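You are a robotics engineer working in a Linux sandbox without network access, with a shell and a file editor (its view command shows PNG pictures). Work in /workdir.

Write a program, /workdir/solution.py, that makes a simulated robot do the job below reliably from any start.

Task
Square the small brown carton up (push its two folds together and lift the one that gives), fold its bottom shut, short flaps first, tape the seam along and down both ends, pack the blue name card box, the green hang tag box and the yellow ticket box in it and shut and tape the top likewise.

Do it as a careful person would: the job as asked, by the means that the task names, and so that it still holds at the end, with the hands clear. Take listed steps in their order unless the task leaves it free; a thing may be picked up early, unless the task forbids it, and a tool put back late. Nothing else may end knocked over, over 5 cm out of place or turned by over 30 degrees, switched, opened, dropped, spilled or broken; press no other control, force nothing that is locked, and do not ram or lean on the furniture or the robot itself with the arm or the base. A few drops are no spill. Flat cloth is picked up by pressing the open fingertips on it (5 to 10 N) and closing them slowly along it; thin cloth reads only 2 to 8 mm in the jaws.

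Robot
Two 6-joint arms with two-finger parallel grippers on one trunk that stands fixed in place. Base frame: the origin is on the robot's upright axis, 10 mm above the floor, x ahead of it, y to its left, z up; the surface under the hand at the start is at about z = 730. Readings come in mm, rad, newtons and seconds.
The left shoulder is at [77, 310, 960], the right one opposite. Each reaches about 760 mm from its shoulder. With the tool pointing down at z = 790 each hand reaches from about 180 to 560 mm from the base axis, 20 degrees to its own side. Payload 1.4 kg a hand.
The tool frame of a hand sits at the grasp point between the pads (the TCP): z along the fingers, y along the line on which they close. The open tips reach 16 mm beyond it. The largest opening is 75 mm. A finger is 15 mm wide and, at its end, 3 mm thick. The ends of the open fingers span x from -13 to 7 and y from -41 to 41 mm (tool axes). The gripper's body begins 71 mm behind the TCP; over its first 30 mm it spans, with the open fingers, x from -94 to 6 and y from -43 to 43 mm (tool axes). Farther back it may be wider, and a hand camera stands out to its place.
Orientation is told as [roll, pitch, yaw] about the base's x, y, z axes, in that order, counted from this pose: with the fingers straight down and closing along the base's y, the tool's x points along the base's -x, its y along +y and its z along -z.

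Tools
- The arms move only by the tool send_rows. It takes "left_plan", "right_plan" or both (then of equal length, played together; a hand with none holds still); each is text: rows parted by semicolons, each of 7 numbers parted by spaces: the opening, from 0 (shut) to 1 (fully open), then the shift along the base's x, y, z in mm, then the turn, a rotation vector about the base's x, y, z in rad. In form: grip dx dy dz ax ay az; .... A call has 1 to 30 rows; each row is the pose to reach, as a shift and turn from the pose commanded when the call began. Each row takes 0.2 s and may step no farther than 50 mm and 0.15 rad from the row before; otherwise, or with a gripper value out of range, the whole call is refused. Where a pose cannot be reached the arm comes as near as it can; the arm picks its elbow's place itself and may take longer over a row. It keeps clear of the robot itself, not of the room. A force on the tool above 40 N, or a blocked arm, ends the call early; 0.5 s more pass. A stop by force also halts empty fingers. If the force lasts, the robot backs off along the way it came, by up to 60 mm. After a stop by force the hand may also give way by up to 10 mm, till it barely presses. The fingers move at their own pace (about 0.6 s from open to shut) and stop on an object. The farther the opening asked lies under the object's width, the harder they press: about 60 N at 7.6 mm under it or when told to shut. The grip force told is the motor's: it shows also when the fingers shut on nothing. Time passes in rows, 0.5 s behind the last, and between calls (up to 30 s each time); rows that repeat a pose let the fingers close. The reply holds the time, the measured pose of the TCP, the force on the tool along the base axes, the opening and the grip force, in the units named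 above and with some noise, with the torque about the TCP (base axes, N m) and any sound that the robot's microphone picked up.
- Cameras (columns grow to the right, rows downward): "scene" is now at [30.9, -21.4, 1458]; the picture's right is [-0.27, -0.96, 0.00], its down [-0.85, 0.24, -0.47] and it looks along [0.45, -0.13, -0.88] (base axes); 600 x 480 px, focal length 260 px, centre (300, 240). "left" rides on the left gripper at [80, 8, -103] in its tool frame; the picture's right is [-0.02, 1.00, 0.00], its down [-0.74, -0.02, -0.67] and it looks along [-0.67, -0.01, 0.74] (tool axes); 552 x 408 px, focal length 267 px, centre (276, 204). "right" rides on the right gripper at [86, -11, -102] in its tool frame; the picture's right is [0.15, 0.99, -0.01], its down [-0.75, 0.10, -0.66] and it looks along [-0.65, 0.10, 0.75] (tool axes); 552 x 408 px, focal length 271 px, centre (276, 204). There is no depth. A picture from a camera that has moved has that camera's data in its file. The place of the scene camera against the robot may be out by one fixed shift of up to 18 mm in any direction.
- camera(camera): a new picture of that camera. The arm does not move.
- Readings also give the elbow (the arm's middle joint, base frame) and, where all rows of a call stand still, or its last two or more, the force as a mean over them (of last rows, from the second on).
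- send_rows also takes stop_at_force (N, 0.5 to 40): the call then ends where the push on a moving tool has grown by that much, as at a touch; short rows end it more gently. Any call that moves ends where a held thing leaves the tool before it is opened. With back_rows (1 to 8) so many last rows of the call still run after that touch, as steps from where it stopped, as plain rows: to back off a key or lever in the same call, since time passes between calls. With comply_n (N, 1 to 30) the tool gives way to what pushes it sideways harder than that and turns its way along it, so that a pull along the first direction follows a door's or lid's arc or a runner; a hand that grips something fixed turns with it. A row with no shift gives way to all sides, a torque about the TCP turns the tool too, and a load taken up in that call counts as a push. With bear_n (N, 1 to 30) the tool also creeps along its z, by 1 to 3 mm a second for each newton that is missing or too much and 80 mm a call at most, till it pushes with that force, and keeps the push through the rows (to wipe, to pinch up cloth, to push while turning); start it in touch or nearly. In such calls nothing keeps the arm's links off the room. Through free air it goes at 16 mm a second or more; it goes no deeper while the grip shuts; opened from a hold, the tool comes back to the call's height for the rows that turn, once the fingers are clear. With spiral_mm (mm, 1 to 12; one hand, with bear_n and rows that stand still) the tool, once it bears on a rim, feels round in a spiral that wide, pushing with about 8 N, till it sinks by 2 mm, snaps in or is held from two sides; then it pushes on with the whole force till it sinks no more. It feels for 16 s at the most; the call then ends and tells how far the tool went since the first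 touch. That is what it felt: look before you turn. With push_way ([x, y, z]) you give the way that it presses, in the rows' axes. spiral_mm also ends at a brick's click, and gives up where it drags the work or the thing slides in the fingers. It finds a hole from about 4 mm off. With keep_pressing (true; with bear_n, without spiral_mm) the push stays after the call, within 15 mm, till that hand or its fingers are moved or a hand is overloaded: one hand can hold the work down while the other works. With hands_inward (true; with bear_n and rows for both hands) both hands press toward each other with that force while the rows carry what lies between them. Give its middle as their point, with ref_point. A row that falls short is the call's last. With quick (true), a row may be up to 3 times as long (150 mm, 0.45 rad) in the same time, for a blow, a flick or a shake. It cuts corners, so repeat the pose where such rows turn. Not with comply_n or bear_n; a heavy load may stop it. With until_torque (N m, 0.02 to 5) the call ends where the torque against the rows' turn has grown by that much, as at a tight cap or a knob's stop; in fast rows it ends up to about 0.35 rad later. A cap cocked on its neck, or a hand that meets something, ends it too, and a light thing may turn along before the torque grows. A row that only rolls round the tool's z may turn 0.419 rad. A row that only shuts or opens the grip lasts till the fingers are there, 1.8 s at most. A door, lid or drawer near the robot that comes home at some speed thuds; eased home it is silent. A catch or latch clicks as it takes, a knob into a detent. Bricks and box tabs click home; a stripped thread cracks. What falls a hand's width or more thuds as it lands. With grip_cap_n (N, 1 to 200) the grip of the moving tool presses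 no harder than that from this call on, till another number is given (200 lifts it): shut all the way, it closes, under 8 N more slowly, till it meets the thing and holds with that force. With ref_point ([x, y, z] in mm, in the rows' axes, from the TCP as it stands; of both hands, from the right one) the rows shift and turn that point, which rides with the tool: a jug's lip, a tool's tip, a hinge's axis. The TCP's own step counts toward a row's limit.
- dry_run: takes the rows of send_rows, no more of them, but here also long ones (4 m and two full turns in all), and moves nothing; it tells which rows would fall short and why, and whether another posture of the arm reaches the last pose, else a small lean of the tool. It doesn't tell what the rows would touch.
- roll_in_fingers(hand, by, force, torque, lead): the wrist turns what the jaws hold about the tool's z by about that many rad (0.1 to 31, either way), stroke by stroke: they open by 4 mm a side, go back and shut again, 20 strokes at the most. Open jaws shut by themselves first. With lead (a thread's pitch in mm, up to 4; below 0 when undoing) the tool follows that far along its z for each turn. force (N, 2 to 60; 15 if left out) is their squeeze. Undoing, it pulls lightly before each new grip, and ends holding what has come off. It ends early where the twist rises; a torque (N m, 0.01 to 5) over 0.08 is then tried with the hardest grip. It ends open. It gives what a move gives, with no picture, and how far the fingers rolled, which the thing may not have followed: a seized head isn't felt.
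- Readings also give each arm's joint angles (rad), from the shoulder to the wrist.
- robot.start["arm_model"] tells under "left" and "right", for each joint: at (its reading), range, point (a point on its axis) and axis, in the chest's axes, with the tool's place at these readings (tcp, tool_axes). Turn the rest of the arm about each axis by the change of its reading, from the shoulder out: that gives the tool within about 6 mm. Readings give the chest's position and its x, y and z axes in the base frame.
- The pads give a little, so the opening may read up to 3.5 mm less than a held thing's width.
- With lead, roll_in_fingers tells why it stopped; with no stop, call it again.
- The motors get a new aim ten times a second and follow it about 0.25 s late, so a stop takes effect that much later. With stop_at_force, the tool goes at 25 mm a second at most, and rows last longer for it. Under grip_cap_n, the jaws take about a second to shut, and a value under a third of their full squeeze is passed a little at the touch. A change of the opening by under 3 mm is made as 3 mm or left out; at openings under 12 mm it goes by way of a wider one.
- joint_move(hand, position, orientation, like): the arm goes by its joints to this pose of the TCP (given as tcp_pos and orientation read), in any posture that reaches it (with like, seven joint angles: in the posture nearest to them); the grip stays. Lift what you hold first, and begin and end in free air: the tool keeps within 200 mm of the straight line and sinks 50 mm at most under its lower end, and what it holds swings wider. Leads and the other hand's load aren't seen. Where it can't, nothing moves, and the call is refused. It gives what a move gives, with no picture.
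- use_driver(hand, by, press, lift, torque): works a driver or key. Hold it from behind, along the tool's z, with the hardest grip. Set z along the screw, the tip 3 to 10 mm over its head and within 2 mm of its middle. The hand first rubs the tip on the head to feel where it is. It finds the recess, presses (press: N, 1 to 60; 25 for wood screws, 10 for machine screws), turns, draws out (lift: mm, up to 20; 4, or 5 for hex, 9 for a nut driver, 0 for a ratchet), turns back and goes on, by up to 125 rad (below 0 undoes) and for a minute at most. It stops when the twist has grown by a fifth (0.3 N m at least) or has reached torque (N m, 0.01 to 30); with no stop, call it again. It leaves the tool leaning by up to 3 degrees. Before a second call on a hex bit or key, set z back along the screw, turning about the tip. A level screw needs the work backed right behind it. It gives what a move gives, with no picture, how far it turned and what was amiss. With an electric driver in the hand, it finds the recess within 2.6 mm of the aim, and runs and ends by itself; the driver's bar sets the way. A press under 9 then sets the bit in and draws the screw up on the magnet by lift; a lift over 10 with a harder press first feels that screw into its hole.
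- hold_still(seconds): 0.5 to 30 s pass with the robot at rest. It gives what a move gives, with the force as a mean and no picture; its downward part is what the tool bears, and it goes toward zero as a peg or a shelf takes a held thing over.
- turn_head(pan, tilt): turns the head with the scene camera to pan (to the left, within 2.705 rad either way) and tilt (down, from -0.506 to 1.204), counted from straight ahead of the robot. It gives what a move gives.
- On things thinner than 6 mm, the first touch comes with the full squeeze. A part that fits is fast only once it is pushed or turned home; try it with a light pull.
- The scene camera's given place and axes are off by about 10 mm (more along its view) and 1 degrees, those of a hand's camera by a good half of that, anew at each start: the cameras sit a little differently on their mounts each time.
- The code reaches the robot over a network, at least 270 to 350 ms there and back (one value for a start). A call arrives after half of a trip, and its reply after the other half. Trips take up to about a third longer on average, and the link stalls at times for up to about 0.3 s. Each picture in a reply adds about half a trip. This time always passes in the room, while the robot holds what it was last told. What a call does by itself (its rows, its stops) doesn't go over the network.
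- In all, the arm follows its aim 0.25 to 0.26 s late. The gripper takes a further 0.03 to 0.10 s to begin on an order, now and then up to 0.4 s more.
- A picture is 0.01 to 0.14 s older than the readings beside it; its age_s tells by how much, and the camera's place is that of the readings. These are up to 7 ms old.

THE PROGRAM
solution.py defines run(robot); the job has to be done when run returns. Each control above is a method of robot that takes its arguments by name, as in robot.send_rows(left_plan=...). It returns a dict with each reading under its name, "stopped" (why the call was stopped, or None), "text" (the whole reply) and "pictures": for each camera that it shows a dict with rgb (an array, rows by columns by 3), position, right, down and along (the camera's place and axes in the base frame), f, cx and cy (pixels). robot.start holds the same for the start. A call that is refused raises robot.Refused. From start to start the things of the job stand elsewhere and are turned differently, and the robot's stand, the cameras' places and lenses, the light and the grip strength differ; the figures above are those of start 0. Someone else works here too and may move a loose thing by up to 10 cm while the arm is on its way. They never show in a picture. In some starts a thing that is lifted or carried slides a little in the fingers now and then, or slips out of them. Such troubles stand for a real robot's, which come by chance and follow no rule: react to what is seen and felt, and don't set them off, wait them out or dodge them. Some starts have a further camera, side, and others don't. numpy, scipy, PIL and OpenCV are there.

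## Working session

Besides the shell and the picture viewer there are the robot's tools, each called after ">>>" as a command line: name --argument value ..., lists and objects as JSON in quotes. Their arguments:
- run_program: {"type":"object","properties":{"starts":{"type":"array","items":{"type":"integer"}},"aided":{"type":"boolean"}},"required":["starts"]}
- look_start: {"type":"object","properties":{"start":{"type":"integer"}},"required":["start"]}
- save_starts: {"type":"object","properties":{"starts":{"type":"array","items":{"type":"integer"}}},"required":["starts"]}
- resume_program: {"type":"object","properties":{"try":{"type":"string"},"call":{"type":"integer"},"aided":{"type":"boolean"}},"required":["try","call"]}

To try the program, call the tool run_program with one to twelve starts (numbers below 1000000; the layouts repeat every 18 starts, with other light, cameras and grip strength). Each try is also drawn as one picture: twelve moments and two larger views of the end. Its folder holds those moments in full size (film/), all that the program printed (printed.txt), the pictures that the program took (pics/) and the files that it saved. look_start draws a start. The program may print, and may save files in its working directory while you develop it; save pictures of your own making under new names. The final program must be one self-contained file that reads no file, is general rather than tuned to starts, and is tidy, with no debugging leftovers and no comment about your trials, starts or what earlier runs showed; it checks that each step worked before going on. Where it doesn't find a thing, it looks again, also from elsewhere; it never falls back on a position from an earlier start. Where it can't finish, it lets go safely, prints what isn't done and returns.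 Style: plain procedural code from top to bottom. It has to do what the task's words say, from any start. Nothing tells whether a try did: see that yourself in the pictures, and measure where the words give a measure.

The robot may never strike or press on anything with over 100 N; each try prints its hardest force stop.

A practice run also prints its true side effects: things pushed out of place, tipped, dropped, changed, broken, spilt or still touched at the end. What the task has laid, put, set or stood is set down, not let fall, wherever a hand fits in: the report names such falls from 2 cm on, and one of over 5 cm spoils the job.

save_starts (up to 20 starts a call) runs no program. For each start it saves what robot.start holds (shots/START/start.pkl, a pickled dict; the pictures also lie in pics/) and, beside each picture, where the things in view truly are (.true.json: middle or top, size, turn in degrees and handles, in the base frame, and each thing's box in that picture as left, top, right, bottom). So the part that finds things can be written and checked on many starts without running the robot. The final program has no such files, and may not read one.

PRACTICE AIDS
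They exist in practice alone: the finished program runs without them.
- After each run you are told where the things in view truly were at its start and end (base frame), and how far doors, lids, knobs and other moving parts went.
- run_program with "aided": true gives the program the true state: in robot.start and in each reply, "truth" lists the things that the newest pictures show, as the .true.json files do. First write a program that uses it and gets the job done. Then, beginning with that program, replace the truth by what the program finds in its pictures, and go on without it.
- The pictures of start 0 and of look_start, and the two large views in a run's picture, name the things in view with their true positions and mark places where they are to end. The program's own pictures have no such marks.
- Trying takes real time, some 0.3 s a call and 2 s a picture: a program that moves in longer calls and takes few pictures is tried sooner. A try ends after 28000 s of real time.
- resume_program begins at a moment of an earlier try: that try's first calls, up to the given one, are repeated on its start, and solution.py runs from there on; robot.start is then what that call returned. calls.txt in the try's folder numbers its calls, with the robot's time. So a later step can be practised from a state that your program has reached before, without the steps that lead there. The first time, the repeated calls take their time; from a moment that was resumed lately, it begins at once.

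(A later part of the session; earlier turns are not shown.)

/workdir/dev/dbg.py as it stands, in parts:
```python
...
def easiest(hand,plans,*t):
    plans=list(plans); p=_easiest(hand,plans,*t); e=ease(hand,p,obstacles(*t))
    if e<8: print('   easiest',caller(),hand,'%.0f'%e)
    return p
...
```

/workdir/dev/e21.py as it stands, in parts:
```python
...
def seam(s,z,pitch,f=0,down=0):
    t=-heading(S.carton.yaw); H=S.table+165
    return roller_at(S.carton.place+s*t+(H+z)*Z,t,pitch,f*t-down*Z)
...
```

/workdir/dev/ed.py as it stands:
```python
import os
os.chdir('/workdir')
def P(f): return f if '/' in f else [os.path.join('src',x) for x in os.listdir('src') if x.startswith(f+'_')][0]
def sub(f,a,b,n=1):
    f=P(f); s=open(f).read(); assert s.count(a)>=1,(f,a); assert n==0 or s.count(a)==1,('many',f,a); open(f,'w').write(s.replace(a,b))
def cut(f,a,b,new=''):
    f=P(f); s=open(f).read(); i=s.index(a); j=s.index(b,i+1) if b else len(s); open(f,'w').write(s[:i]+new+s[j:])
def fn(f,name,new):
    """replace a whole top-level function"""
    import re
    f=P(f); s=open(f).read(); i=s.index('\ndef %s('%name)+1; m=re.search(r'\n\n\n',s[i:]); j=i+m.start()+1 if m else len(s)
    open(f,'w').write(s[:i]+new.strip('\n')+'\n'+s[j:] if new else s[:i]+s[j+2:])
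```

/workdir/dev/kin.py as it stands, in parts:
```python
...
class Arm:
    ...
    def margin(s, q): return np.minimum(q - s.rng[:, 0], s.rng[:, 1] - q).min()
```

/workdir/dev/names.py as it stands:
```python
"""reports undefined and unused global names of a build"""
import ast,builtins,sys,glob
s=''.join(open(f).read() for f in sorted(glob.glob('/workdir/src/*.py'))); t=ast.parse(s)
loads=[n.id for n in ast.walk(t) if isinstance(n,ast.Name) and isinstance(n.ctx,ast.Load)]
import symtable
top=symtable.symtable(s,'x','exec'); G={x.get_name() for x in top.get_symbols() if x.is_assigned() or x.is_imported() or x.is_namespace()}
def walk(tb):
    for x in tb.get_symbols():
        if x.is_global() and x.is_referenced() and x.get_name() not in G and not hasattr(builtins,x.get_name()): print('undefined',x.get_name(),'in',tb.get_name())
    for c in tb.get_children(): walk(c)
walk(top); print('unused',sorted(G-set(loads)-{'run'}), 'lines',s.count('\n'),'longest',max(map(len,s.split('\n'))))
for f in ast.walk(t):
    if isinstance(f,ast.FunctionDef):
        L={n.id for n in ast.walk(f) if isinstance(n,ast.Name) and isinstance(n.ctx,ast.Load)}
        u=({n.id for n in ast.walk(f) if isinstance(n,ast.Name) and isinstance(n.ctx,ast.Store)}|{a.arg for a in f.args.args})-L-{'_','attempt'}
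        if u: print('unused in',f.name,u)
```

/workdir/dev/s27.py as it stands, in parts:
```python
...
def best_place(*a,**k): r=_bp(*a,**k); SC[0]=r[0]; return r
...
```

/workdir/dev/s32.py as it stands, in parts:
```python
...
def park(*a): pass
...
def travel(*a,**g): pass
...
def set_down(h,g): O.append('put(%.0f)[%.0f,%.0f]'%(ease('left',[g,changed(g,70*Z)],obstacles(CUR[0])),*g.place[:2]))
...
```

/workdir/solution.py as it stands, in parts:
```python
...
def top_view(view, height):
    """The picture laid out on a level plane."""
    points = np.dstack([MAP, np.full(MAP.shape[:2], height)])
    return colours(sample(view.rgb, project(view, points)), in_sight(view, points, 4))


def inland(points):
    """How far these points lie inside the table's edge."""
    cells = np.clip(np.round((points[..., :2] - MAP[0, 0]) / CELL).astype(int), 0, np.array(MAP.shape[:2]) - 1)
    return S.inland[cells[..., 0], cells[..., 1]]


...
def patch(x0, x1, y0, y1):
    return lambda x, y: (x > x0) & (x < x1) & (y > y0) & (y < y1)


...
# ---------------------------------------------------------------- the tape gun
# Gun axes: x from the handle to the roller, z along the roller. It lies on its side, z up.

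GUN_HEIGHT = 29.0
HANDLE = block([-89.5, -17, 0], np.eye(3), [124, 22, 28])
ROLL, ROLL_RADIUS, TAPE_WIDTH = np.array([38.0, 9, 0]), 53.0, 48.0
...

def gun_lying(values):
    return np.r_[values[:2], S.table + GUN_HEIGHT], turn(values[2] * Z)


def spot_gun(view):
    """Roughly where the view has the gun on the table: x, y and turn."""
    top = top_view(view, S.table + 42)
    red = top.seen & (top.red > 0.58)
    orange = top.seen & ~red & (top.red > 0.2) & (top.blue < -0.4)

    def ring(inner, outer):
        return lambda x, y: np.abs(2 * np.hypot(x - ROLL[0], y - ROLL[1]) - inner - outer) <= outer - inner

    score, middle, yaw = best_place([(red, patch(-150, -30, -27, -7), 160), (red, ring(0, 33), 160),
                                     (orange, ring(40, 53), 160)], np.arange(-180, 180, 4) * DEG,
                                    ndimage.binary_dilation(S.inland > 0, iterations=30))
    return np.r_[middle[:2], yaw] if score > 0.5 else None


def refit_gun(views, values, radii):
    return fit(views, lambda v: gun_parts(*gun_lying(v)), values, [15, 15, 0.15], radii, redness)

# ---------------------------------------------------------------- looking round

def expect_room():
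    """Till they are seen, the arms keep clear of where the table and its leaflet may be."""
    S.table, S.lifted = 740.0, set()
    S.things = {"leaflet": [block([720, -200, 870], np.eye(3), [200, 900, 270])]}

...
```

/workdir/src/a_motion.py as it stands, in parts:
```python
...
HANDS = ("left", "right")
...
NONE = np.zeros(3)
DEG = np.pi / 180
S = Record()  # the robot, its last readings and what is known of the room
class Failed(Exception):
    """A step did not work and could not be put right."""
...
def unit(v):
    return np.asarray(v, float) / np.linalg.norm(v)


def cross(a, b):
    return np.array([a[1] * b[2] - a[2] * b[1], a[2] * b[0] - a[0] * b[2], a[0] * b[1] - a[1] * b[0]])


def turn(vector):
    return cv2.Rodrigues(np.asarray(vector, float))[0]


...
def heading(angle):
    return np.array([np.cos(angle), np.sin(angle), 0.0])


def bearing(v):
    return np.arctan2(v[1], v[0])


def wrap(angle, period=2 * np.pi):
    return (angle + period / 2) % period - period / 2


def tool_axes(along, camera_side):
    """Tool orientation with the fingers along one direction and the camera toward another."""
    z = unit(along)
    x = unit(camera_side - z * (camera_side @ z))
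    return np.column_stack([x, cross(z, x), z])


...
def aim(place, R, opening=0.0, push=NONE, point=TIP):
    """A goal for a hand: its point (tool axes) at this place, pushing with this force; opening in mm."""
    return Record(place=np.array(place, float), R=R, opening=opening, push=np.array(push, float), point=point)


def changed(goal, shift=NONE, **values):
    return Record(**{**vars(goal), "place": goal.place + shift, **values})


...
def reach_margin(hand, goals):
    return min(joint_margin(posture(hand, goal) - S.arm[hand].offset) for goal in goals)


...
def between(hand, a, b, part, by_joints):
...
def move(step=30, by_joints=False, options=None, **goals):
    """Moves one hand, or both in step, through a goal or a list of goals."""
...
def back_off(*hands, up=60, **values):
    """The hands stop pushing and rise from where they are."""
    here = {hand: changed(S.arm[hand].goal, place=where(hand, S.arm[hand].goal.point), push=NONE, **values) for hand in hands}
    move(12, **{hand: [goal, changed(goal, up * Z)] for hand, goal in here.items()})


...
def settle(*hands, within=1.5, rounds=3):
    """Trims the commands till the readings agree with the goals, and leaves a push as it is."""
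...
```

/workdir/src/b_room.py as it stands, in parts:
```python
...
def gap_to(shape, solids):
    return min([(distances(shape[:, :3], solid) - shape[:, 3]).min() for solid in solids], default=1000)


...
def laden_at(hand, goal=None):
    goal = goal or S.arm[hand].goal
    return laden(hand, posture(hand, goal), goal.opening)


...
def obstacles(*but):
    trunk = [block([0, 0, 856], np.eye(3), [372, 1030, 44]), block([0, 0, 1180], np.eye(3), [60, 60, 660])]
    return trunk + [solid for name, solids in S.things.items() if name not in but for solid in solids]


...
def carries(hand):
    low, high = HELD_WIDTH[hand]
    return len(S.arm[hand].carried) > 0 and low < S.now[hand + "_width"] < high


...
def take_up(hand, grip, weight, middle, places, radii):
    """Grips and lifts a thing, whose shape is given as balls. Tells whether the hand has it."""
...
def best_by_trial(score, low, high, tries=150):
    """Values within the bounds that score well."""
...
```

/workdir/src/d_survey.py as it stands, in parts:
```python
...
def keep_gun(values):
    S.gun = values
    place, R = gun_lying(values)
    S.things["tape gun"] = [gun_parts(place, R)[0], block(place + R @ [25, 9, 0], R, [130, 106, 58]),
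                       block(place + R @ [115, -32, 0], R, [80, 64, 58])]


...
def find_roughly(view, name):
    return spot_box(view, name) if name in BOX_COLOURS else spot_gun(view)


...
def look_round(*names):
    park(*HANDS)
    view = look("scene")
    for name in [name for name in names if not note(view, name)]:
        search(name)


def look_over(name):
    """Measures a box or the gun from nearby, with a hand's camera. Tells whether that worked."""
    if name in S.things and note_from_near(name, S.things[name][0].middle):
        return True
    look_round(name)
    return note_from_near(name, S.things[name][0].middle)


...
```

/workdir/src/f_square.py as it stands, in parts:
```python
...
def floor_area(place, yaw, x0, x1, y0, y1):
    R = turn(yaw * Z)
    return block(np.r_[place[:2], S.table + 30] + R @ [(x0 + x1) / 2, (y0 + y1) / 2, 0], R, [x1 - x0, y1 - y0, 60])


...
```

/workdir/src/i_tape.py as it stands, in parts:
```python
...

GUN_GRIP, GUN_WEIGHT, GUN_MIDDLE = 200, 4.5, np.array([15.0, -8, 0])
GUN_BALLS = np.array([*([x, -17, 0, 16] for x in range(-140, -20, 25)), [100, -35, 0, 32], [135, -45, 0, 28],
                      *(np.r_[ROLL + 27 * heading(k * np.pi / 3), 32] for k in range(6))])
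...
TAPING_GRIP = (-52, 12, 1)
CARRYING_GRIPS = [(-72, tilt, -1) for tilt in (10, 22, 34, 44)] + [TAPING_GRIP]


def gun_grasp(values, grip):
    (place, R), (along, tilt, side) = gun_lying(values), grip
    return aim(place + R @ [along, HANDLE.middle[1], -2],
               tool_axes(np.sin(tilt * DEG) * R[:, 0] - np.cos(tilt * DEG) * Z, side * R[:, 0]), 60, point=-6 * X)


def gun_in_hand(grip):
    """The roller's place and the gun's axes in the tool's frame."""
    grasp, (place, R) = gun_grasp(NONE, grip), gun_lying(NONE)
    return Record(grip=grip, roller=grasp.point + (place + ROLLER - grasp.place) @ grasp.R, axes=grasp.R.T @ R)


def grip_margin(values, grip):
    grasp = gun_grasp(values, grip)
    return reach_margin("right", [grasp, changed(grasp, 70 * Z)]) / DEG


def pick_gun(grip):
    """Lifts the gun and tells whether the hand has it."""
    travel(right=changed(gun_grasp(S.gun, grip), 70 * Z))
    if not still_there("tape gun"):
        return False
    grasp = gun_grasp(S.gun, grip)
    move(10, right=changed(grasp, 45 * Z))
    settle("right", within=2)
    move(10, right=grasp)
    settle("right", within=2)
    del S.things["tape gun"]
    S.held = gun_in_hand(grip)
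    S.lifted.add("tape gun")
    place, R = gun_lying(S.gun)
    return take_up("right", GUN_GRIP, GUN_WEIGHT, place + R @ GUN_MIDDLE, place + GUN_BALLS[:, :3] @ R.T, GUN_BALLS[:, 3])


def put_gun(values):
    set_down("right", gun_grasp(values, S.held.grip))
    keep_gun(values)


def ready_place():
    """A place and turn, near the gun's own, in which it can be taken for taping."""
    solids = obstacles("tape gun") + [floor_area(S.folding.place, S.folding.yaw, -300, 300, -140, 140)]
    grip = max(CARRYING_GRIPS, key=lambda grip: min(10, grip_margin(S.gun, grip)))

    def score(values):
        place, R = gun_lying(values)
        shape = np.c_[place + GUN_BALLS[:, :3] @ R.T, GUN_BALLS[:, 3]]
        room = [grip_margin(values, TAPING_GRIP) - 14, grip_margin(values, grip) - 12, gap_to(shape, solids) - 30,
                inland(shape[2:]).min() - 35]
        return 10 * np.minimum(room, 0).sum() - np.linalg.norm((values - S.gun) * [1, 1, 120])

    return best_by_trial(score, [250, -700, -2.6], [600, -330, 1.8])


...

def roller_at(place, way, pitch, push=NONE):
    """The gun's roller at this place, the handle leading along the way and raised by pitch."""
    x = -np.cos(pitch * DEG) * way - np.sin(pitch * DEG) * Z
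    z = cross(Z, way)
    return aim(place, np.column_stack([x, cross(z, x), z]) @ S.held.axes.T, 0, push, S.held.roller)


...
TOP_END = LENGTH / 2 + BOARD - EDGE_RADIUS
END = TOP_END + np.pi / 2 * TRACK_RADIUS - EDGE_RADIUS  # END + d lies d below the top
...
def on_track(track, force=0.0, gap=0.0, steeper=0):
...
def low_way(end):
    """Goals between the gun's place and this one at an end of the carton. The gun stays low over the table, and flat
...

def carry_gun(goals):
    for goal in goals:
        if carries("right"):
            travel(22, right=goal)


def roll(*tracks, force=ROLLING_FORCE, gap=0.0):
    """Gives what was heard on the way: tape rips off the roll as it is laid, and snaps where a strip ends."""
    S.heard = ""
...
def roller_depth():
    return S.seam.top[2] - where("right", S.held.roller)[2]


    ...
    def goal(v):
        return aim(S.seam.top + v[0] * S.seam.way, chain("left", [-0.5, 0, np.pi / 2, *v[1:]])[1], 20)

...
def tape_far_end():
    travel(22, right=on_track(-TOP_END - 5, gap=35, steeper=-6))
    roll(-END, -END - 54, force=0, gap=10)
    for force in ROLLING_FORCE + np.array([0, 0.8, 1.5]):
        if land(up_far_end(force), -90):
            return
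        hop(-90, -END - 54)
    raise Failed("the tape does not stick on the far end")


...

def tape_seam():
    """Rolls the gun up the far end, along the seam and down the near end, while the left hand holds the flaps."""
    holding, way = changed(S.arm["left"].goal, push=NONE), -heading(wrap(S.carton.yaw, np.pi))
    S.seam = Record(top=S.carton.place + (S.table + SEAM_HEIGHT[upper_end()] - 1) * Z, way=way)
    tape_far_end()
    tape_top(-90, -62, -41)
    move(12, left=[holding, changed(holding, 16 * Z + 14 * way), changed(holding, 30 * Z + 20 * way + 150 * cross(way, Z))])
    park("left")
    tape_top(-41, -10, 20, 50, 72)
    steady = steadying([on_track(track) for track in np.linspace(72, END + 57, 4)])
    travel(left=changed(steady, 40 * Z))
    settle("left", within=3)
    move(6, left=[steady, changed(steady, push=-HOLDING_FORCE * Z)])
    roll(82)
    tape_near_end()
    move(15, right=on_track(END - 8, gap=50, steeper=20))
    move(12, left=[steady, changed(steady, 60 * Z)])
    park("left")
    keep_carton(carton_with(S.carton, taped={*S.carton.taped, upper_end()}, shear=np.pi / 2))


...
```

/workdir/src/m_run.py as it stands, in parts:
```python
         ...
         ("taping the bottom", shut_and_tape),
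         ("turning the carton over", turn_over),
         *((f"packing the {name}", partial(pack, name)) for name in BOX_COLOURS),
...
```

```bash
cd /workdir && cp -r src dev/src_100 && python3 - <<'P'
exec(open('/workdir/dev/ed.py').read())
# ---- sight
sub('c','''It lies on its side, z up.
''','''It lies on its side plate, z up.
# Its values are x, y, turn, and 1 if it has fallen onto its other side.
''')
fn('c','gun_lying','''def gun_lying(values):
    return np.r_[values[:2], S.table + GUN_HEIGHT], turn(values[2] * Z) @ turn(values[3] * np.pi * X)
''')
fn('c','spot_gun','''def spot_gun(view):
    """Roughly the values with which the view has the gun on the table. Upside down, its plate hides half of the roll."""
    top = top_view(view, S.table + 42)
    red = top.seen & (top.red > 0.58)
    orange = top.seen & ~red & (top.red > 0.2) & (top.blue < -0.4)
    grey = top.seen & (np.abs(top.red) < 0.08) & (np.abs(top.blue) < 0.14)

    def best_with(over):
        side = 1 - 2 * over

        def half_ring(inner, outer, half):
            return lambda x, y: ((np.abs(2 * np.hypot(x - ROLL[0], side * y - ROLL[1]) - inner - outer) <= outer - inner)
                                 & (half * (side * y - ROLL[1]) > 0))

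        score, middle, yaw = best_place([(red, patch(-150, -30, -17 * side - 10, -17 * side + 10), 160),
                                         (red, half_ring(0, 33, 1), 160), (orange, half_ring(40, 53, 1), 160),
                                         (grey if over else red | orange, half_ring(0, 40, -1), 160)],
                                        np.arange(-180, 180, 4) * DEG, ndimage.binary_dilation(S.inland > 0, iterations=30))
        return score, np.r_[middle[:2], yaw, over]

    score, values = max(best_with(0), best_with(1), key=lambda found: found[0])
    S.score = score
    return values if score > 0.5 else None
''')
sub('c','[15, 15, 0.15], radii, redness','[15, 15, 0.15, 0], radii, redness')
# ---- handling
sub('i','''CARRYING_GRIPS = [(-72, tilt, -1) for tilt in (10, 22, 34, 44)] + [TAPING_GRIP]
''','''CARRYING_GRIPS = [(-72, tilt, -1) for tilt in (10, 22, 34, 44)] + [TAPING_GRIP]
LOOSE_GRIPS = [(-135, tilt, side) for tilt in (0, 20, -20, 40, -40, 55) for side in (-1, 1) if tilt * side > -50]
''')
sub('i','GUN_GRIP, GUN_WEIGHT, GUN_MIDDLE = 200, 4.5,','GUN_GRIP, LOOSE_GRIP, GUN_WEIGHT, GUN_MIDDLE = 200, 12, 4.5,')
sub('i','gun_grasp(NONE, grip), gun_lying(NONE)','gun_grasp(np.zeros(4), grip), gun_lying(np.zeros(4))')
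sub('i','''    place, R = gun_lying(S.gun)
    return take_up(''','''    if grip in LOOSE_GRIPS:
        return take_up("right", LOOSE_GRIP, GUN_WEIGHT, grasp.place, grasp.place[None], [15])
    place, R = gun_lying(S.gun)
    return take_up(''')
cut('i','def ready_place():','def roller_at(','''def ready_place(margin):
    """A place near the gun in which it can be taken for taping. margin tells how easily it can be laid somewhere."""
    solids = obstacles("tape gun") + [floor_area(S.folding.place, S.folding.yaw, -300, 300, -140, 140)]

    def score(values):
        place, R = gun_lying(values)
        shape = np.c_[place + GUN_BALLS[:, :3] @ R.T, GUN_BALLS[:, 3]]
        room = [grip_margin(values, TAPING_GRIP) - 14, margin(values) - 12, gap_to(shape, solids) - 30,
                inland(shape[2:]).min() - 35]
        return 10 * np.minimum(room, 0).sum() - np.linalg.norm((values - S.gun) * [1, 1, 120, 0])

    return best_by_trial(score, [250, -700, -2.6, 0], [600, -330, 1.8, 0])


def swing_gun(yaw):
    """Turns the lying gun round its roll toward this yaw: the shut fingertips push the handle sideways."""
    place, R = gun_lying(S.gun)
    angle, pivot = np.clip(wrap(yaw - S.gun[2]), -55 * DEG, 55 * DEG), place + R @ ROLL
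    outward = unit((pivot - [60, -300, 0]) * [1, 1, 0])

    def stroke(tilt, roll):
        beside = R @ (HANDLE.middle - ROLL) + np.sign(angle) * (30 + 14 * np.tan(tilt)) * cross(Z, R[:, 0]) - 3 * Z
        axes = tool_axes(np.sin(tilt) * outward - np.cos(tilt) * Z, -outward) @ turn(roll * Z)
        return [aim(pivot + turn(part * (angle + 0.15 * np.sign(angle)) * Z) @ beside + up * Z, axes)
                for part, up in ((0, 60), (0, 0), (0.33, 0), (0.67, 0), (1, 0), (0.9, 60))]

    start, *rest = easiest("right", (stroke(tilt * DEG, roll * DEG) for tilt in (0, 20, 35, 45, 50, 55, 60)
                                     for roll in (0, 35, -35, 70, -70)), "tape gun")
    travel(right=start)
    settle("right", within=2)
    move(8, right=rest)
    keep_gun(np.r_[(pivot - turn(angle * Z) @ R @ ROLL)[:2], S.gun[2] + angle, S.gun[3]])


def haul_gun(grip):
    """Lifts the gun loosely by the handle's end till it hangs, and lays it ready, roller first and right side up."""
    def laying(values):
        put = changed(gun_grasp(values, (grip[0], 35, -grip[2] if S.gun[3] else grip[2])), opening=0)
        return [changed(put, along * heading(values[2]) + up * Z) for along, up in ((260, 290), (115, 215), (10, 65), (0, 0))]

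    values = ready_place(lambda values: reach_margin("right", laying(values)) / DEG)
    hanging, *lowering, put = laying(values)
    if pick_gun(grip):
        if move(15, by_joints=True, right=hanging):
            move(10, right=lowering)
        set_down("right", changed(put, opening=60))
        keep_gun(values)


def shift_gun(home=None):
    """One move toward laying the gun ready for taping, or at its home."""
    ends = [S.gun] if home is None else [S.gun, home]
    grip = max(CARRYING_GRIPS, key=lambda grip: min(10, *(grip_margin(values, grip) for values in ends)))
    loose = max(LOOSE_GRIPS, key=lambda grip: min(10, grip_margin(S.gun, grip)))
    if grip_margin(S.gun, grip) > 4 and not S.gun[3]:
        values = ready_place(partial(grip_margin, grip=grip)) if home is None else home
        if pick_gun(grip):
            put_gun(values)
    elif grip_margin(S.gun, loose) > 2 and "tape gun" in S.lifted:
        haul_gun(loose)
    else:
        swing_gun(bearing(S.gun[:2] - [60, -300]))


def gun_in_the_way():
    return S.gun[1] > -320


def take_gun():
    """Takes the gun for taping; where it lies badly for that, it is first laid ready."""
    for attempt in range(8):
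        look_over("tape gun")
        S.gun_home = S.gun_home if "tape gun" in S.lifted else S.gun
        if S.gun[3] or gun_in_the_way() or grip_margin(S.gun, TAPING_GRIP) < 5:
            shift_gun()
        elif pick_gun(TAPING_GRIP):
            return
    raise Failed("the tape gun cannot be picked up")


def put_gun_aside():
    for attempt in range(6):
        look_round("tape gun")
        if not gun_in_the_way():
            return
        look_over("tape gun")
        shift_gun()


def put_gun_back():
    """Lays the gun where it was first gripped, and turns it as it lay in the beginning."""
    for attempt in range(6):
        look_over("tape gun")
        off = S.gun - S.gun_home
        if np.linalg.norm(off[:2]) < 22 and abs(wrap(off[2])) < 9 * DEG and not off[3]:
            if abs(wrap(S.gun[2] - S.gun_yaw)) > 20 * DEG:
                swing_gun(S.gun_yaw)
            return park(*HANDS)
        shift_gun(S.gun_home)
    raise Failed("the tape gun is not back in its place")


''')
fn('i','low_way','''def low_way(ends):
    """Goals from the gun's place to one of these at an end of the carton.

    The gun stays low over the table, and flat for most of the way, so that it does not bounce far if it slips."""
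    rightward, first = cross(Z, S.seam.way), changed(gun_grasp(S.gun, TAPING_GRIP), 45 * Z, opening=0)
    shift = (S.carton.place + 250 * rightward - first.place) * [1, 1, 0]
    swing = wrap(-70 * DEG - S.gun[2] - 2) + 2  # the way round that the wrist allows

    def way(end, bulge):
        flat = [changed(first, part * shift + bulge * np.sin(part * np.pi) * X, R=turn(part * swing * Z) @ first.R)
                for part in np.linspace(0, 1, 9)]
        return flat + [between("right", flat[-1], changed(end, 125 * rightward), part, False) for part in (0.5, 0.75, 1)] + [end]

    def room(goals):
        shape = np.vstack([laden_at("right", goal)[:-8] for goal in goals[1:-1]])
        return min(15, gap_to(shape, obstacles()), 3 * reach_margin("right", goals) / DEG)

    return max((way(end, bulge) for end in ends for bulge in (0, 40, -40, 80)), key=room)
''')
fn('i','carry_gun','''def carry_gun(goals):
    """Tells whether the hand still has the gun at the last goal."""
    if not move(22, right=goals):
        back_off("right")
        if carries("right"):
            travel(22, right=goals[-1])
    return carries("right")
''')
sub('i','''    travel(22, right=on_track(-TOP_END - 5, gap=35, steeper=-6))
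    roll(-END, -END - 54, force=0, gap=10)
''','''    *way, beside, end = low_way([on_track(track, gap=30, steeper=-10) for track in (-END - 54, -END - 25, -END, -TOP_END - 5)])
    if not (carry_gun([*way, beside]) and carry_gun([end])):
        raise Failed("the tape gun has slipped out of the hand")
    roll(-END - np.clip(roller_depth(), 0, 54), -END - 54, force=0, gap=10)
''')
sub('i','''    move(15, right=on_track(END - 8, gap=50, steeper=20))
''','')
sub('i','''    tape_seam()
    put_gun(S.gun)
''','''    tape_seam()
    carry_gun(low_way([S.arm["right"].goal])[::-1])
    put_gun(S.gun)
''')
sub('m','''         ("turning the carton over"''','''         ("putting the tape gun aside", put_gun_aside),
         ("turning the carton over"''')
P
python3 dev/names.py; grep -n "S.gun\b" src/[a-hj-z]*.py; sed -n 20,60p src/f_square.py
```

```text
unused [] lines 2506 longest 136
src/d_survey.py:46:    S.gun_yaw = S.gun[2]
src/d_survey.py:51:    S.gun = values
src/d_survey.py:137:    rough = np.r_[known.middle[:2], bearing(known.R[:, 0])] if name in BOX_COLOURS else S.gun


def room_round(solid):
    points = rim(solid)
    return min(distances(points, part).min() for part in S.things["leaflet"] + S.things["tape gun"])


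def choose_work_place():
    """Where the carton is to stand: on the table, facing the robot, in reach of both arms and clear of all else."""
    def cost(place):
        yaw = bearing(place) - np.pi / 2
        room = [inland(rim(floor_area(place, yaw, -115, 115, -75, 75))).min() - 25, inland(place) - 100,
                room_round(floor_area(place, yaw, -115, 255, -116, 116)) - 30,
                room_round(floor_area(place, yaw, 250, 340, -30, 100)) - 15]
        return np.linalg.norm((place - [420, -70, 0]) * [1, 0.6, 0]) - 5 * np.minimum(room, 0).sum()

    place = min((np.array([x, y, 0.0]) for x in range(380, 531, 10) for y in range(-120, 41, 10)), key=cost)
    S.work = Record(place=place, yaw=bearing(place) - np.pi / 2)


def sliding_way(carton):
    """The flat carton's poses on its way to the work place."""
    end = S.work.place + WIDTH / 2 * heading(S.work.yaw)
    swing = wrap(S.work.yaw - carton.yaw)
    shifts = sorted((np.array([x, y, 0.0]) for x in range(-120, 61, 15) for y in range(-60, 151, 15)), key=np.linalg.norm)
    way = []
    for part in np.linspace(0, 1, 2 + int(abs(swing) / (12 * DEG)))[1:-1]:
        place, yaw = carton.place + part * (end - carton.place), carton.yaw + part * swing
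        free = (shift for shift in shifts if room_round(floor_area(place + shift, yaw, -182, 182, -116, 116)) > 25)
        way.append((place + next(free, NONE), yaw))
    return way + [(end, carton.yaw + swing)]


def make_room():
    choose_work_place()
    S.folding = Record(place=np.array([418.0, 20, 0]), yaw=-np.pi / 2)
    S.taping = [choose_taping_place(height) for height in SEAM_HEIGHT]
    lasting = [floor_area(spot.place, 0, -135, 135, -135, 140) for spot in (S.folding, *S.taping)]
    S.zone = [*lasting, floor_area(S.work.place, S.work.yaw, -275, 300, -140, 140),
              *(floor_area(place, yaw, -195, 195, -130, 130) for place, yaw in sliding_way(S.carton))]
    clear_boxes()
```

```bash
cd /workdir && wc -l src/*.py && cat dev/b.sh && cat dev/dbg.py && cat dev/off.py
```

```text
   324 src/a_motion.py
   302 src/b_room.py
   509 src/c_sight.py
   184 src/d_survey.py
   151 src/e_boxes.py
   169 src/f_square.py
   123 src/g_turn.py
   211 src/h_fold.py
   372 src/i_tape.py
    63 src/j_pack.py
    32 src/k_places.py
    66 src/m_run.py
  2506 total
#!/bin/bash
# usage: b.sh eN [state.pkl ...]  -> solution.py (experiment build); with several states the one nearest in time is taken
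cd /workdir
cat src/[a-y]_*.py dev/dbg.py > solution.py
e=$1; shift
if [ -n "$1" ]; then python3 - "$@" >> solution.py <<'P'
import zlib,base64,pickle,sys
B=[open(f,'rb').read() for f in sys.argv[1:]]; print('BLOB=',[base64.b64encode(zlib.compress(b)) for b in B])
for f,b in zip(sys.argv[1:],B): sys.stderr.write('%s: resume at call %d\n'%(f,pickle.loads(b)['calls']))
P
fi
cat dev/$e.py >> solution.py
python3 -m py_compile solution.py && rm -rf __pycache__

# ---- debug layer (development only)
import builtins, pickle, copy, sys, time as _time
np.set_printoptions(precision=2,suppress=True,linewidth=200)
_f=open('out.txt','w'); VERB=[0]; CALLS=[0]
import traceback
def print(*a):
    if a and str(a[0]).startswith('Trouble'):
        e=sys.exc_info()[1]; a=('TROUBLE',CALLS[0],repr(e),'<'.join('%s:%d'%(x.name,x.lineno) for x in traceback.extract_tb(e.__traceback__)[::-1] if x.name!='g'),' '.join(LINE)); LINE.clear(); save('trouble%d'%CALLS[0]); pic('scene')
    builtins.print(*a,file=_f,flush=True)
def I(v): return '['+' '.join('%.0f'%x for x in np.ravel(v))+']'
class Spy:
    def __init__(s,r): s.r=r; s.start=r.start; s.Refused=r.Refused; s.truth=r.start.get('truth')
    def __getattr__(s,n):
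        def f(**k):
            try: o=getattr(s.r,n)(**k)
            except s.Refused as e: print('REFUSED',n,e); raise
            finally: CALLS[0]+=1
            s.truth=o.get('truth',s.truth)
            if n=='joint_move': print('RELAX',CALLS[0],k['hand'],caller())
            return o
        return f
def caller():
    f=sys._getframe(2); o=[]
    while f and len(o)<2:
        if f.f_code.co_name not in('move','play','<module>','g','<genexpr>','relax','go'): o.append(f.f_code.co_name)
        f=f.f_back
    return '<'.join(o)
def things():
    T=S.robot.truth; return (T['things'] if isinstance(T,dict) else T) or []
def truth(name):
    for t in things():
        if t['name']==name: return t
def pic(c): return S.robot.camera(camera=c)['pictures'][c]
def state():
    o=[]
    for t in things():
        n=t['name']
        if 'now' in t and 'carton' in n:
            if abs(t['now'])>1.5 and n[-4:]=='flap' and not (abs(t['now']-90)<1.5 and 'bottom' in n and S.carton.taped): o.append(''.join(w[0] for w in n.split()[3:5])+'=%.0f'%t['now'])
            elif n.endswith('back wall'): o.append('sh=%.0f'%(180-t['now']))
            elif n.endswith('left wall'): o.append('sh=%.0f'%t['now'])
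        elif n=='small brown carton': o.append('C%s y%.0f t%.0f'%(I(t['centre']),t['yaw'],t['tilt']))
    return ' '.join(sorted(set(o)))
def angles(tag='',*cams):
    for c in cams if S.robot.truth else (): pic(c)
    print('##',CALLS[0],tag,state())
def hook(name,after=None,before=None):
    f=globals()[name]
    def g(*a,**k):
        if before: before(*a,**k)
        r=f(*a,**k)
        if after: after(r,*a,**k)
        return r
    globals()[name]=g
def _(ok,paths,**o):
    ex=[l for l in S.last_text.split('\n') if not l.startswith(('left_','right_','time_s','chest','head','left joints','right joints')) and 'stops so far' not in l and l.strip('heard: ip,')]
    if not ok or ex: print('NOTE',CALLS[0],caller(),[x.replace('approached as far as the arm can','').replace('the commanded pose is now the measured one','').replace('(the readings are from after the stop)','') for x in ex],*[I(joints_for(h,*S.arm[h].command)/DEG) for h in paths if not ok])
    for h,p in paths.items():
        g=p[-1]; m=[np.minimum(q-LOW,HIGH-q) for q in (posture(h,x)-S.arm[h].offset for x in p)]; m=np.min(m,0)
        if m.min()<0.01: print('LIMIT',CALLS[0],caller(),h,I(m/DEG))
        if VERB[0]: print('  ',CALLS[0],h[0],I(g.place),'err',(where(h,g.point)-g.place).round(1),'F',I(felt(h)))
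hook('play',_)
def save(tag):
    pickle.dump({k:v for k,v in vars(S).items() if k not in('robot',)}|{'calls':CALLS[0]},open('state_%s.pkl'%tag,'wb'))
def restore(robot,blob):
    import base64,zlib
    D=[pickle.loads(zlib.decompress(base64.b64decode(b))) for b in blob]; t=robot.hold_still(seconds=0.5)['time_s'] if len(D)>1 else 0
    d=min(D,key=lambda d: abs(t-2-d['now']['time_s'])); CALLS[0]+=d.pop('calls'); vars(S).update(d); S.robot=robot; S.heard=""
    [vars(c).setdefault('cast',1) for c in S.camera.values()]; vars(S).setdefault('lifted',{'tape gun'} if getattr(S,'gun_moved',0) else set()); vars(S).setdefault('maybe_table',(S.inland>0)|(S.inland>-60)&(MAP[...,0]<225)); vars(S).setdefault('gun_yaw',getattr(S,'gun_home',S.gun)[2]); [vars(a).setdefault('unsure',False) for a in S.arm.values()]
    if isinstance(getattr(S,'taping',0),Record): S.taping.swivel=0; S.taping=[S.taping,choose_taping_place(98)]
def steps(first=None,last=99):
    for i,(n,f) in list(enumerate(STEPS))[getattr(S,'step',0) if first is None else first:last+1]:
        S.step=i; save('%02d'%i); print('STEP',i,n,'call',CALLS[0],'t',S.now['time_s'],'cpu %.0f'%_time.process_time())
        if not carry_out(n,f): raise Failed(n)
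    S.step=i+1; save('%02d'%S.step); print('DONE','call',CALLS[0],'t',S.now['time_s'])
def run(robot):
    import traceback
    robot=Spy(robot); _s=robot.send_rows
    def send_rows(**k): o=_s(**k); S.last_text=o['text']; return o
    robot.send_rows=send_rows
    try:
        if 'BLOB' in globals(): restore(robot,BLOB)
        else: wake(robot); learn_cameras(); expect_room()
        main(robot)
    except Exception as e:
        print('FAILED',CALLS[0],repr(e),'<'.join('%s:%d'%(x.name,x.lineno) for x in traceback.extract_tb(e.__traceback__)[::-1] if x.name!='g')); save('crash')
        for c in ('scene','left','right'): pic(c)
        angles('crash '+' '.join(LINE))
_easiest=easiest
def easiest(hand,plans,*t):
    plans=list(plans); p=_easiest(hand,plans,*t); e=ease(hand,p,obstacles(*t))
    if e<8: print('   easiest',caller(),hand,'%.0f'%e)
    return p
def snap(tag,v,c):
    im=cv2.resize(v.rgb.astype(np.uint8),None,fx=2,fy=2,interpolation=cv2.INTER_CUBIC)
    for s in panels(c):
        for p in project(v,corners(s)): cv2.circle(im,tuple(np.round(p*2+.5).astype(int)),1,(255,0,0),-1)
    x,y=(2*project(v,c.place+(S.table+100)*Z)).astype(int)
    cv2.imwrite('see_%03d_%s.png'%(CALLS[0],tag),im[max(0,y-170):y+170,max(0,x-220):x+220,::-1])
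SEEN={}
hook('look',lambda v,n: SEEN.__setitem__(n,v))
def stance_name(c): return [n for n in ('LYING','BOTTOM_UP','ON_END','TOP_UP') if np.allclose(globals()[n],c.stance)]
def _(c,*a,**k):
    print('SEE',CALLS[0],*stance_name(c),I(c.place[:2]),'yaw %.0f sh %.0f'%(c.yaw/DEG,c.shear/DEG),'%.2f'%refit_carton([SEEN['scene']],c,radii=(2,))[1],I(c.flaps[upper_end()]/DEG) if 'flaps' in k else '','|',state()); snap('c',SEEN['scene'],c)
hook('locate_carton',_)
hook('inspect_carton',lambda v,h: print('INSPECT',I(S.carton.place[:2]),I(carton_values(S.carton)[2:]/DEG),'|',state(),inside()))
def inside():
    c=truth('small brown carton inside')
    if not c: return ''
    a=heading(wrap(c['yaw']*DEG+np.pi/2,np.pi)); A=np.c_[a,cross(Z,a),Z]; o=np.array(c.get('centre',c.get('top')))
    return ' '.join('%s%s y%.0f t%.0f'%(n[0],I((t['centre']-o)@A),wrap(t['yaw']-c['yaw'],180),t['tilt']) for n in BOX_COLOURS for t in [truth(n)] if t and n not in S.things)
SHARE=[0]
hook('fit',lambda r,*a,**k: SHARE.__setitem__(0,r[1]))
def _(ok,v,n,rough):
    t=truth(n); k=S.things.get(n); p,y=(S.gun[:2],S.gun[2]) if ok and n=='tape gun' else (k[0].middle[:2],bearing(k[0].R[:,0])) if ok else (rough[:2],rough[2]) if rough is not None else (np.zeros(2),0)
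    t=t or truth('red '+n)
    if v.name!='scene' or not ok: print('  meas',CALLS[0],v.name[0],n.split()[0],'ok' if ok else 'NO','%.2f'%SHARE[0],I(p),'%.0f'%(y/DEG),*(['off',I(p-t['centre'][:2]),'%.0f'%wrap(y/DEG-t['yaw'],180),'t%.0f'%t['tilt']] if t else []))
hook('measure',_)
hook('calibrate',lambda r,*a: print('CAL %.2f'%r,'table %.1f'%S.table,*[I(S.arm[h].offset/DEG*10)+I(S.arm[h].shift) for h in HANDS]))
hook('choose_taping_place',lambda s,h: print('T',I(s.place[:2]),I([s.yaw/DEG,s.swivel/DEG])))
hook('drag_box',before=lambda n,s: print('DRAG',CALLS[0],n,I(S.things[n][0].middle[:2]),I(s.middle[:2])))
hook('take_box',lambda r,n,g: print('TAKE',CALLS[0],n.split()[0],r,S.now['left_width']))
hook('pick_gun',lambda r,g: (print('GUN',CALLS[0],g,S.now['right_width']),save('gun%d'%S.step)))
hook('seen_inside',lambda r,v,n: print('INSIDE',n,r))
for _n in ('search','sweep_box','swing_gun','spread_long_flaps','tip_on_end','raise_fold','carry_carton','bend_long_flap'): hook(_n,before=lambda *a,n=_n: print(n.upper(),CALLS[0]))
def _(r,paths,**k): angles('pushed %s %s'%(r,' '.join(I(where(h,S.arm[h].goal.point)-S.arm[h].goal.place)+I(felt(h)) for h in paths)),'scene')
hook('push_through',_)
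hook('hold_long_flaps',lambda r: save('held%d'%S.step))
def felt(hand):
    """force that the tip exerts, from joint deflection (friction not removed)"""
    q=read_joints(hand); L=chain(hand,q); tau=(joints_for(hand,*S.arm[hand].command)-q)*STIFFNESS; p=L[0]+L[1]@S.arm[hand].goal.point
    J=np.array([torques(L,e,p) for e in np.eye(3)]).T; w=1/((FRICTION+LOAD_FRICTION*np.abs(own_weight(L)))*STIFFNESS)
    return np.linalg.lstsq(J*w[:,None],tau*w,rcond=None)[0]
def gun_slip():
    t=truth('red tape gun'); p,R=true_pose('right')
    return I((t['centre']-(p+R@(S.held.roller-S.held.axes@ROLLER)))) if t else ''
LINE=[]
def rep(tag):
    A=np.column_stack([S.seam.way,cross(Z,S.seam.way),Z]); o=S.carton.place+(S.table+SEAM_HEIGHT[upper_end()])*Z
    LINE.append(tag+','.join('%.0f'%x for x in ((where('right',S.held.roller)-o)@A)[::2])+S.heard.replace('heard: ','').replace(', ','').replace('rip','R').replace('snap','S'))
def flush(tag): print('  '+tag,CALLS[0],' '.join(LINE),'|',state(),gun_slip()); LINE.clear()
hook('roll',lambda r,*t,**k: k.get('force',6)>0 and rep('f' if k.get('force',6)<3 else ''))
hook('cut_tape',lambda r,t: flush('cut'))
hook('land',lambda r,*a: flush('land %s'%r)); hook('tape_top',lambda r,*a: flush('top'))
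hook('shut_and_tape',lambda r: S.robot.truth and ends()); STEPS=[(n,globals().get(getattr(f,'__name__',''),f)) for n,f in STEPS]
def ends():
    c=S.carton; u=heading(wrap(c.yaw,np.pi)); h=165 if upper_end()==BOTTOM else 98; ims=[]
    for sgn in (1,-1):
        t=c.place+sgn*113*u+(S.table+h-20)*Z; solids=obstacles(); oa=laden_at('right')
        def goal(v): 
            R=chain('left',[-0.5,0,np.pi/2,*v[:3]])[1]; d=unit(R@S.camera['left'].axes@[v[3],v[4],1]); return aim(t-v[5]*d,R,OPEN,point=S.camera['left'].place),d
        def score(v):
            g,d=goal(v); q=posture('left',g); return min(0,joint_margin(q)-0.1)*10+min(0,clearance('left',q,OPEN,solids,oa)-25)/10-sgn*d@u+min(0,-d[2]-0.5)*2
        v=best_by_trial(score,[0,-1.4,-2,-.8,-.6,130],[2.6,1.4,2,.8,-.1,260]); g,d=goal(v); print(d,score(v))
        travel(left=goal_at('left',posture('left',g),OPEN)); w=look('left'); side=cross(Z,u)
        for o,a,n in ((t+20*Z-sgn*125*u,sgn*u,125),(t+20*Z,-Z,100)):
            A,B=np.meshgrid(np.arange(0,n,.4),np.arange(-60,60,.4)); im=sample(w.rgb,project(w,o+A[...,None]*a+B[...,None]*side)); ims.append(im*170/np.percentile(im,95))
    cv2.imwrite('ends_%d.png'%CALLS[0],np.clip(np.hstack([ims[1][:,::-1],ims[0][:,::-1],ims[2],ims[3]]),0,255).astype(np.uint8)[...,::-1]); park('left')
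def _(r,c,hinge,a):
    v=SEEN['scene']; u=heading(c.yaw); o=carton_with(c,shear=a,place=hinge-(LENGTH-WIDTH*np.cos(a))/2*u); t=carton_with(o,shear=FLAT,stance=turn(-a*WIDTH/(LENGTH+WIDTH)*Y)@LYING)
    print('GIVES',CALLS[0],r,'%.2f %.2f'%(refit_carton([v],o,leeway(0.03))[1],refit_carton([v],t)[1]),'span %.1f'%np.linalg.norm(where('left')-where('right',TIP+[0,-12,0])),'z',I([where('left')[2]-S.table,where('right',TIP+[0,-12,0])[2]-hinge[2]]),state())
hook('fold_gives',_)
hook('check_carton',lambda r: SHARE[0]<0.3 and print('  check',CALLS[0],caller().split('<')[-1],'%.2f'%SHARE[0]))
hook('taped_share',lambda r: print('TAPED %.2f'%r))
"""offline helper: loads src parts into one namespace"""
import glob,pickle,json,sys
for f in sorted(glob.glob('/workdir/src/[a-y]_*.py')): exec(compile(open(f).read(),f,'exec'))
np.set_printoptions(precision=2,suppress=True,linewidth=200)
class Fake:
    def __init__(s,st): s.start=st
    def camera(s,camera): return s.start
def load_start(i):
    st=pickle.load(open(f'/workdir/shots/{i}/start.pkl','rb')); wake(Fake(st)); learn_cameras(); S.table=740; S.things={}
    T={}
    for f in glob.glob(f'/workdir/shots/{i}/pics/*.true.json'):
        for t in json.load(open(f))['things']: T[t['name']]=t
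    return T
def tile(ims,cols,out='/workdir/dev/m1.png',scale=1):
    ims=[cv2.resize(np.clip(i,0,255).astype(np.uint8),None,fx=scale,fy=scale,interpolation=cv2.INTER_AREA if scale<1 else cv2.INTER_CUBIC) for i in ims]
    ims=[i if i.ndim==3 else np.dstack([i]*3) for i in ims]
    h=max(i.shape[0] for i in ims); w=max(i.shape[1] for i in ims); M=np.zeros((h*((len(ims)+cols-1)//cols),w*cols,3),np.uint8)
    for k,i in enumerate(ims): M[k//cols*h:k//cols*h+i.shape[0],k%cols*w:k%cols*w+i.shape[1]]=i
    cv2.imwrite(out,M[...,::-1])
def draw(im,v,solids,col=(255,0,0),k=1):
    for s in solids:
        cv2.polylines(im,[cv2.convexHull(np.round(((project(v,corners(s))+0.5)*k-0.5)*16).astype(np.int32))],True,col,1,cv2.LINE_AA,4)
def load_views(d):
    load_start(0); V,T,S.camera=pickle.load(open(d+'/views.pkl','rb'))
    for _,v in V: v.rgb=v.rgb.astype(np.float32)
    return V,T
def load_state(f):
    load_start(0); d=pickle.load(open(f,'rb')); d.pop('calls'); vars(S).update(d)
    vars(S).setdefault('lifted',set())
    if 'inland' in d and 'maybe_table' not in d: S.maybe_table=(S.inland>0)|(S.inland>-60)&(MAP[...,0]<225)
    for c in S.camera.values(): vars(c).setdefault('cast',1)
    for a in S.arm.values(): a.carried=np.reshape(a.carried,(-1,4))
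    if hasattr(S,'carton'): vars(S.carton).setdefault('taped',())
    if hasattr(getattr(S,'carton',0),'turns'): S.carton.stance=turn((1-S.carton.turns)*np.pi/2*X); del S.carton.turns
def load_pic(f,name='scene',joints=None):
    j=json.load(open(f[:-4]+'.json')); j['rgb']=cv2.imread(f)[...,::-1]; return j
def view_of(f,name='scene'):
    p=load_pic(f); S.robot=Fake({'pictures':{name:p}}); v=look(name); v.arms=[np.zeros((1,4))]; return v
def hand_view(f):
    name='left' if 'left' in f else 'right'; p=load_pic(f); c=S.camera[name]; R=picture_axes(p)@c.axes.T; t=np.array(p['position'])-R@c.place
    v=view_of(f,name); v.joints=joints_for(name,t,R); v.arms=[balls(name,v.joints+S.arm[name].offset,75)]; return located(v)
def rectified(v,o,a,b,ra,rb,k=3):
    A,B=np.meshgrid(np.arange(*ra,1/k),np.arange(*rb,1/k)); im=np.clip(sample(v.rgb,project(v,o+A[...,None]*a+B[...,None]*b)),0,255).astype(np.uint8).copy()
    for x in range(int(np.ceil(ra[0]/10))*10,ra[1],10):
        u=int((x-ra[0])*k); cv2.line(im,(u,0),(u,8),(255,255,255))
        if x%20==0: cv2.putText(im,str(x),(u-10,20),0,0.35,(255,255,255))
    return im
```

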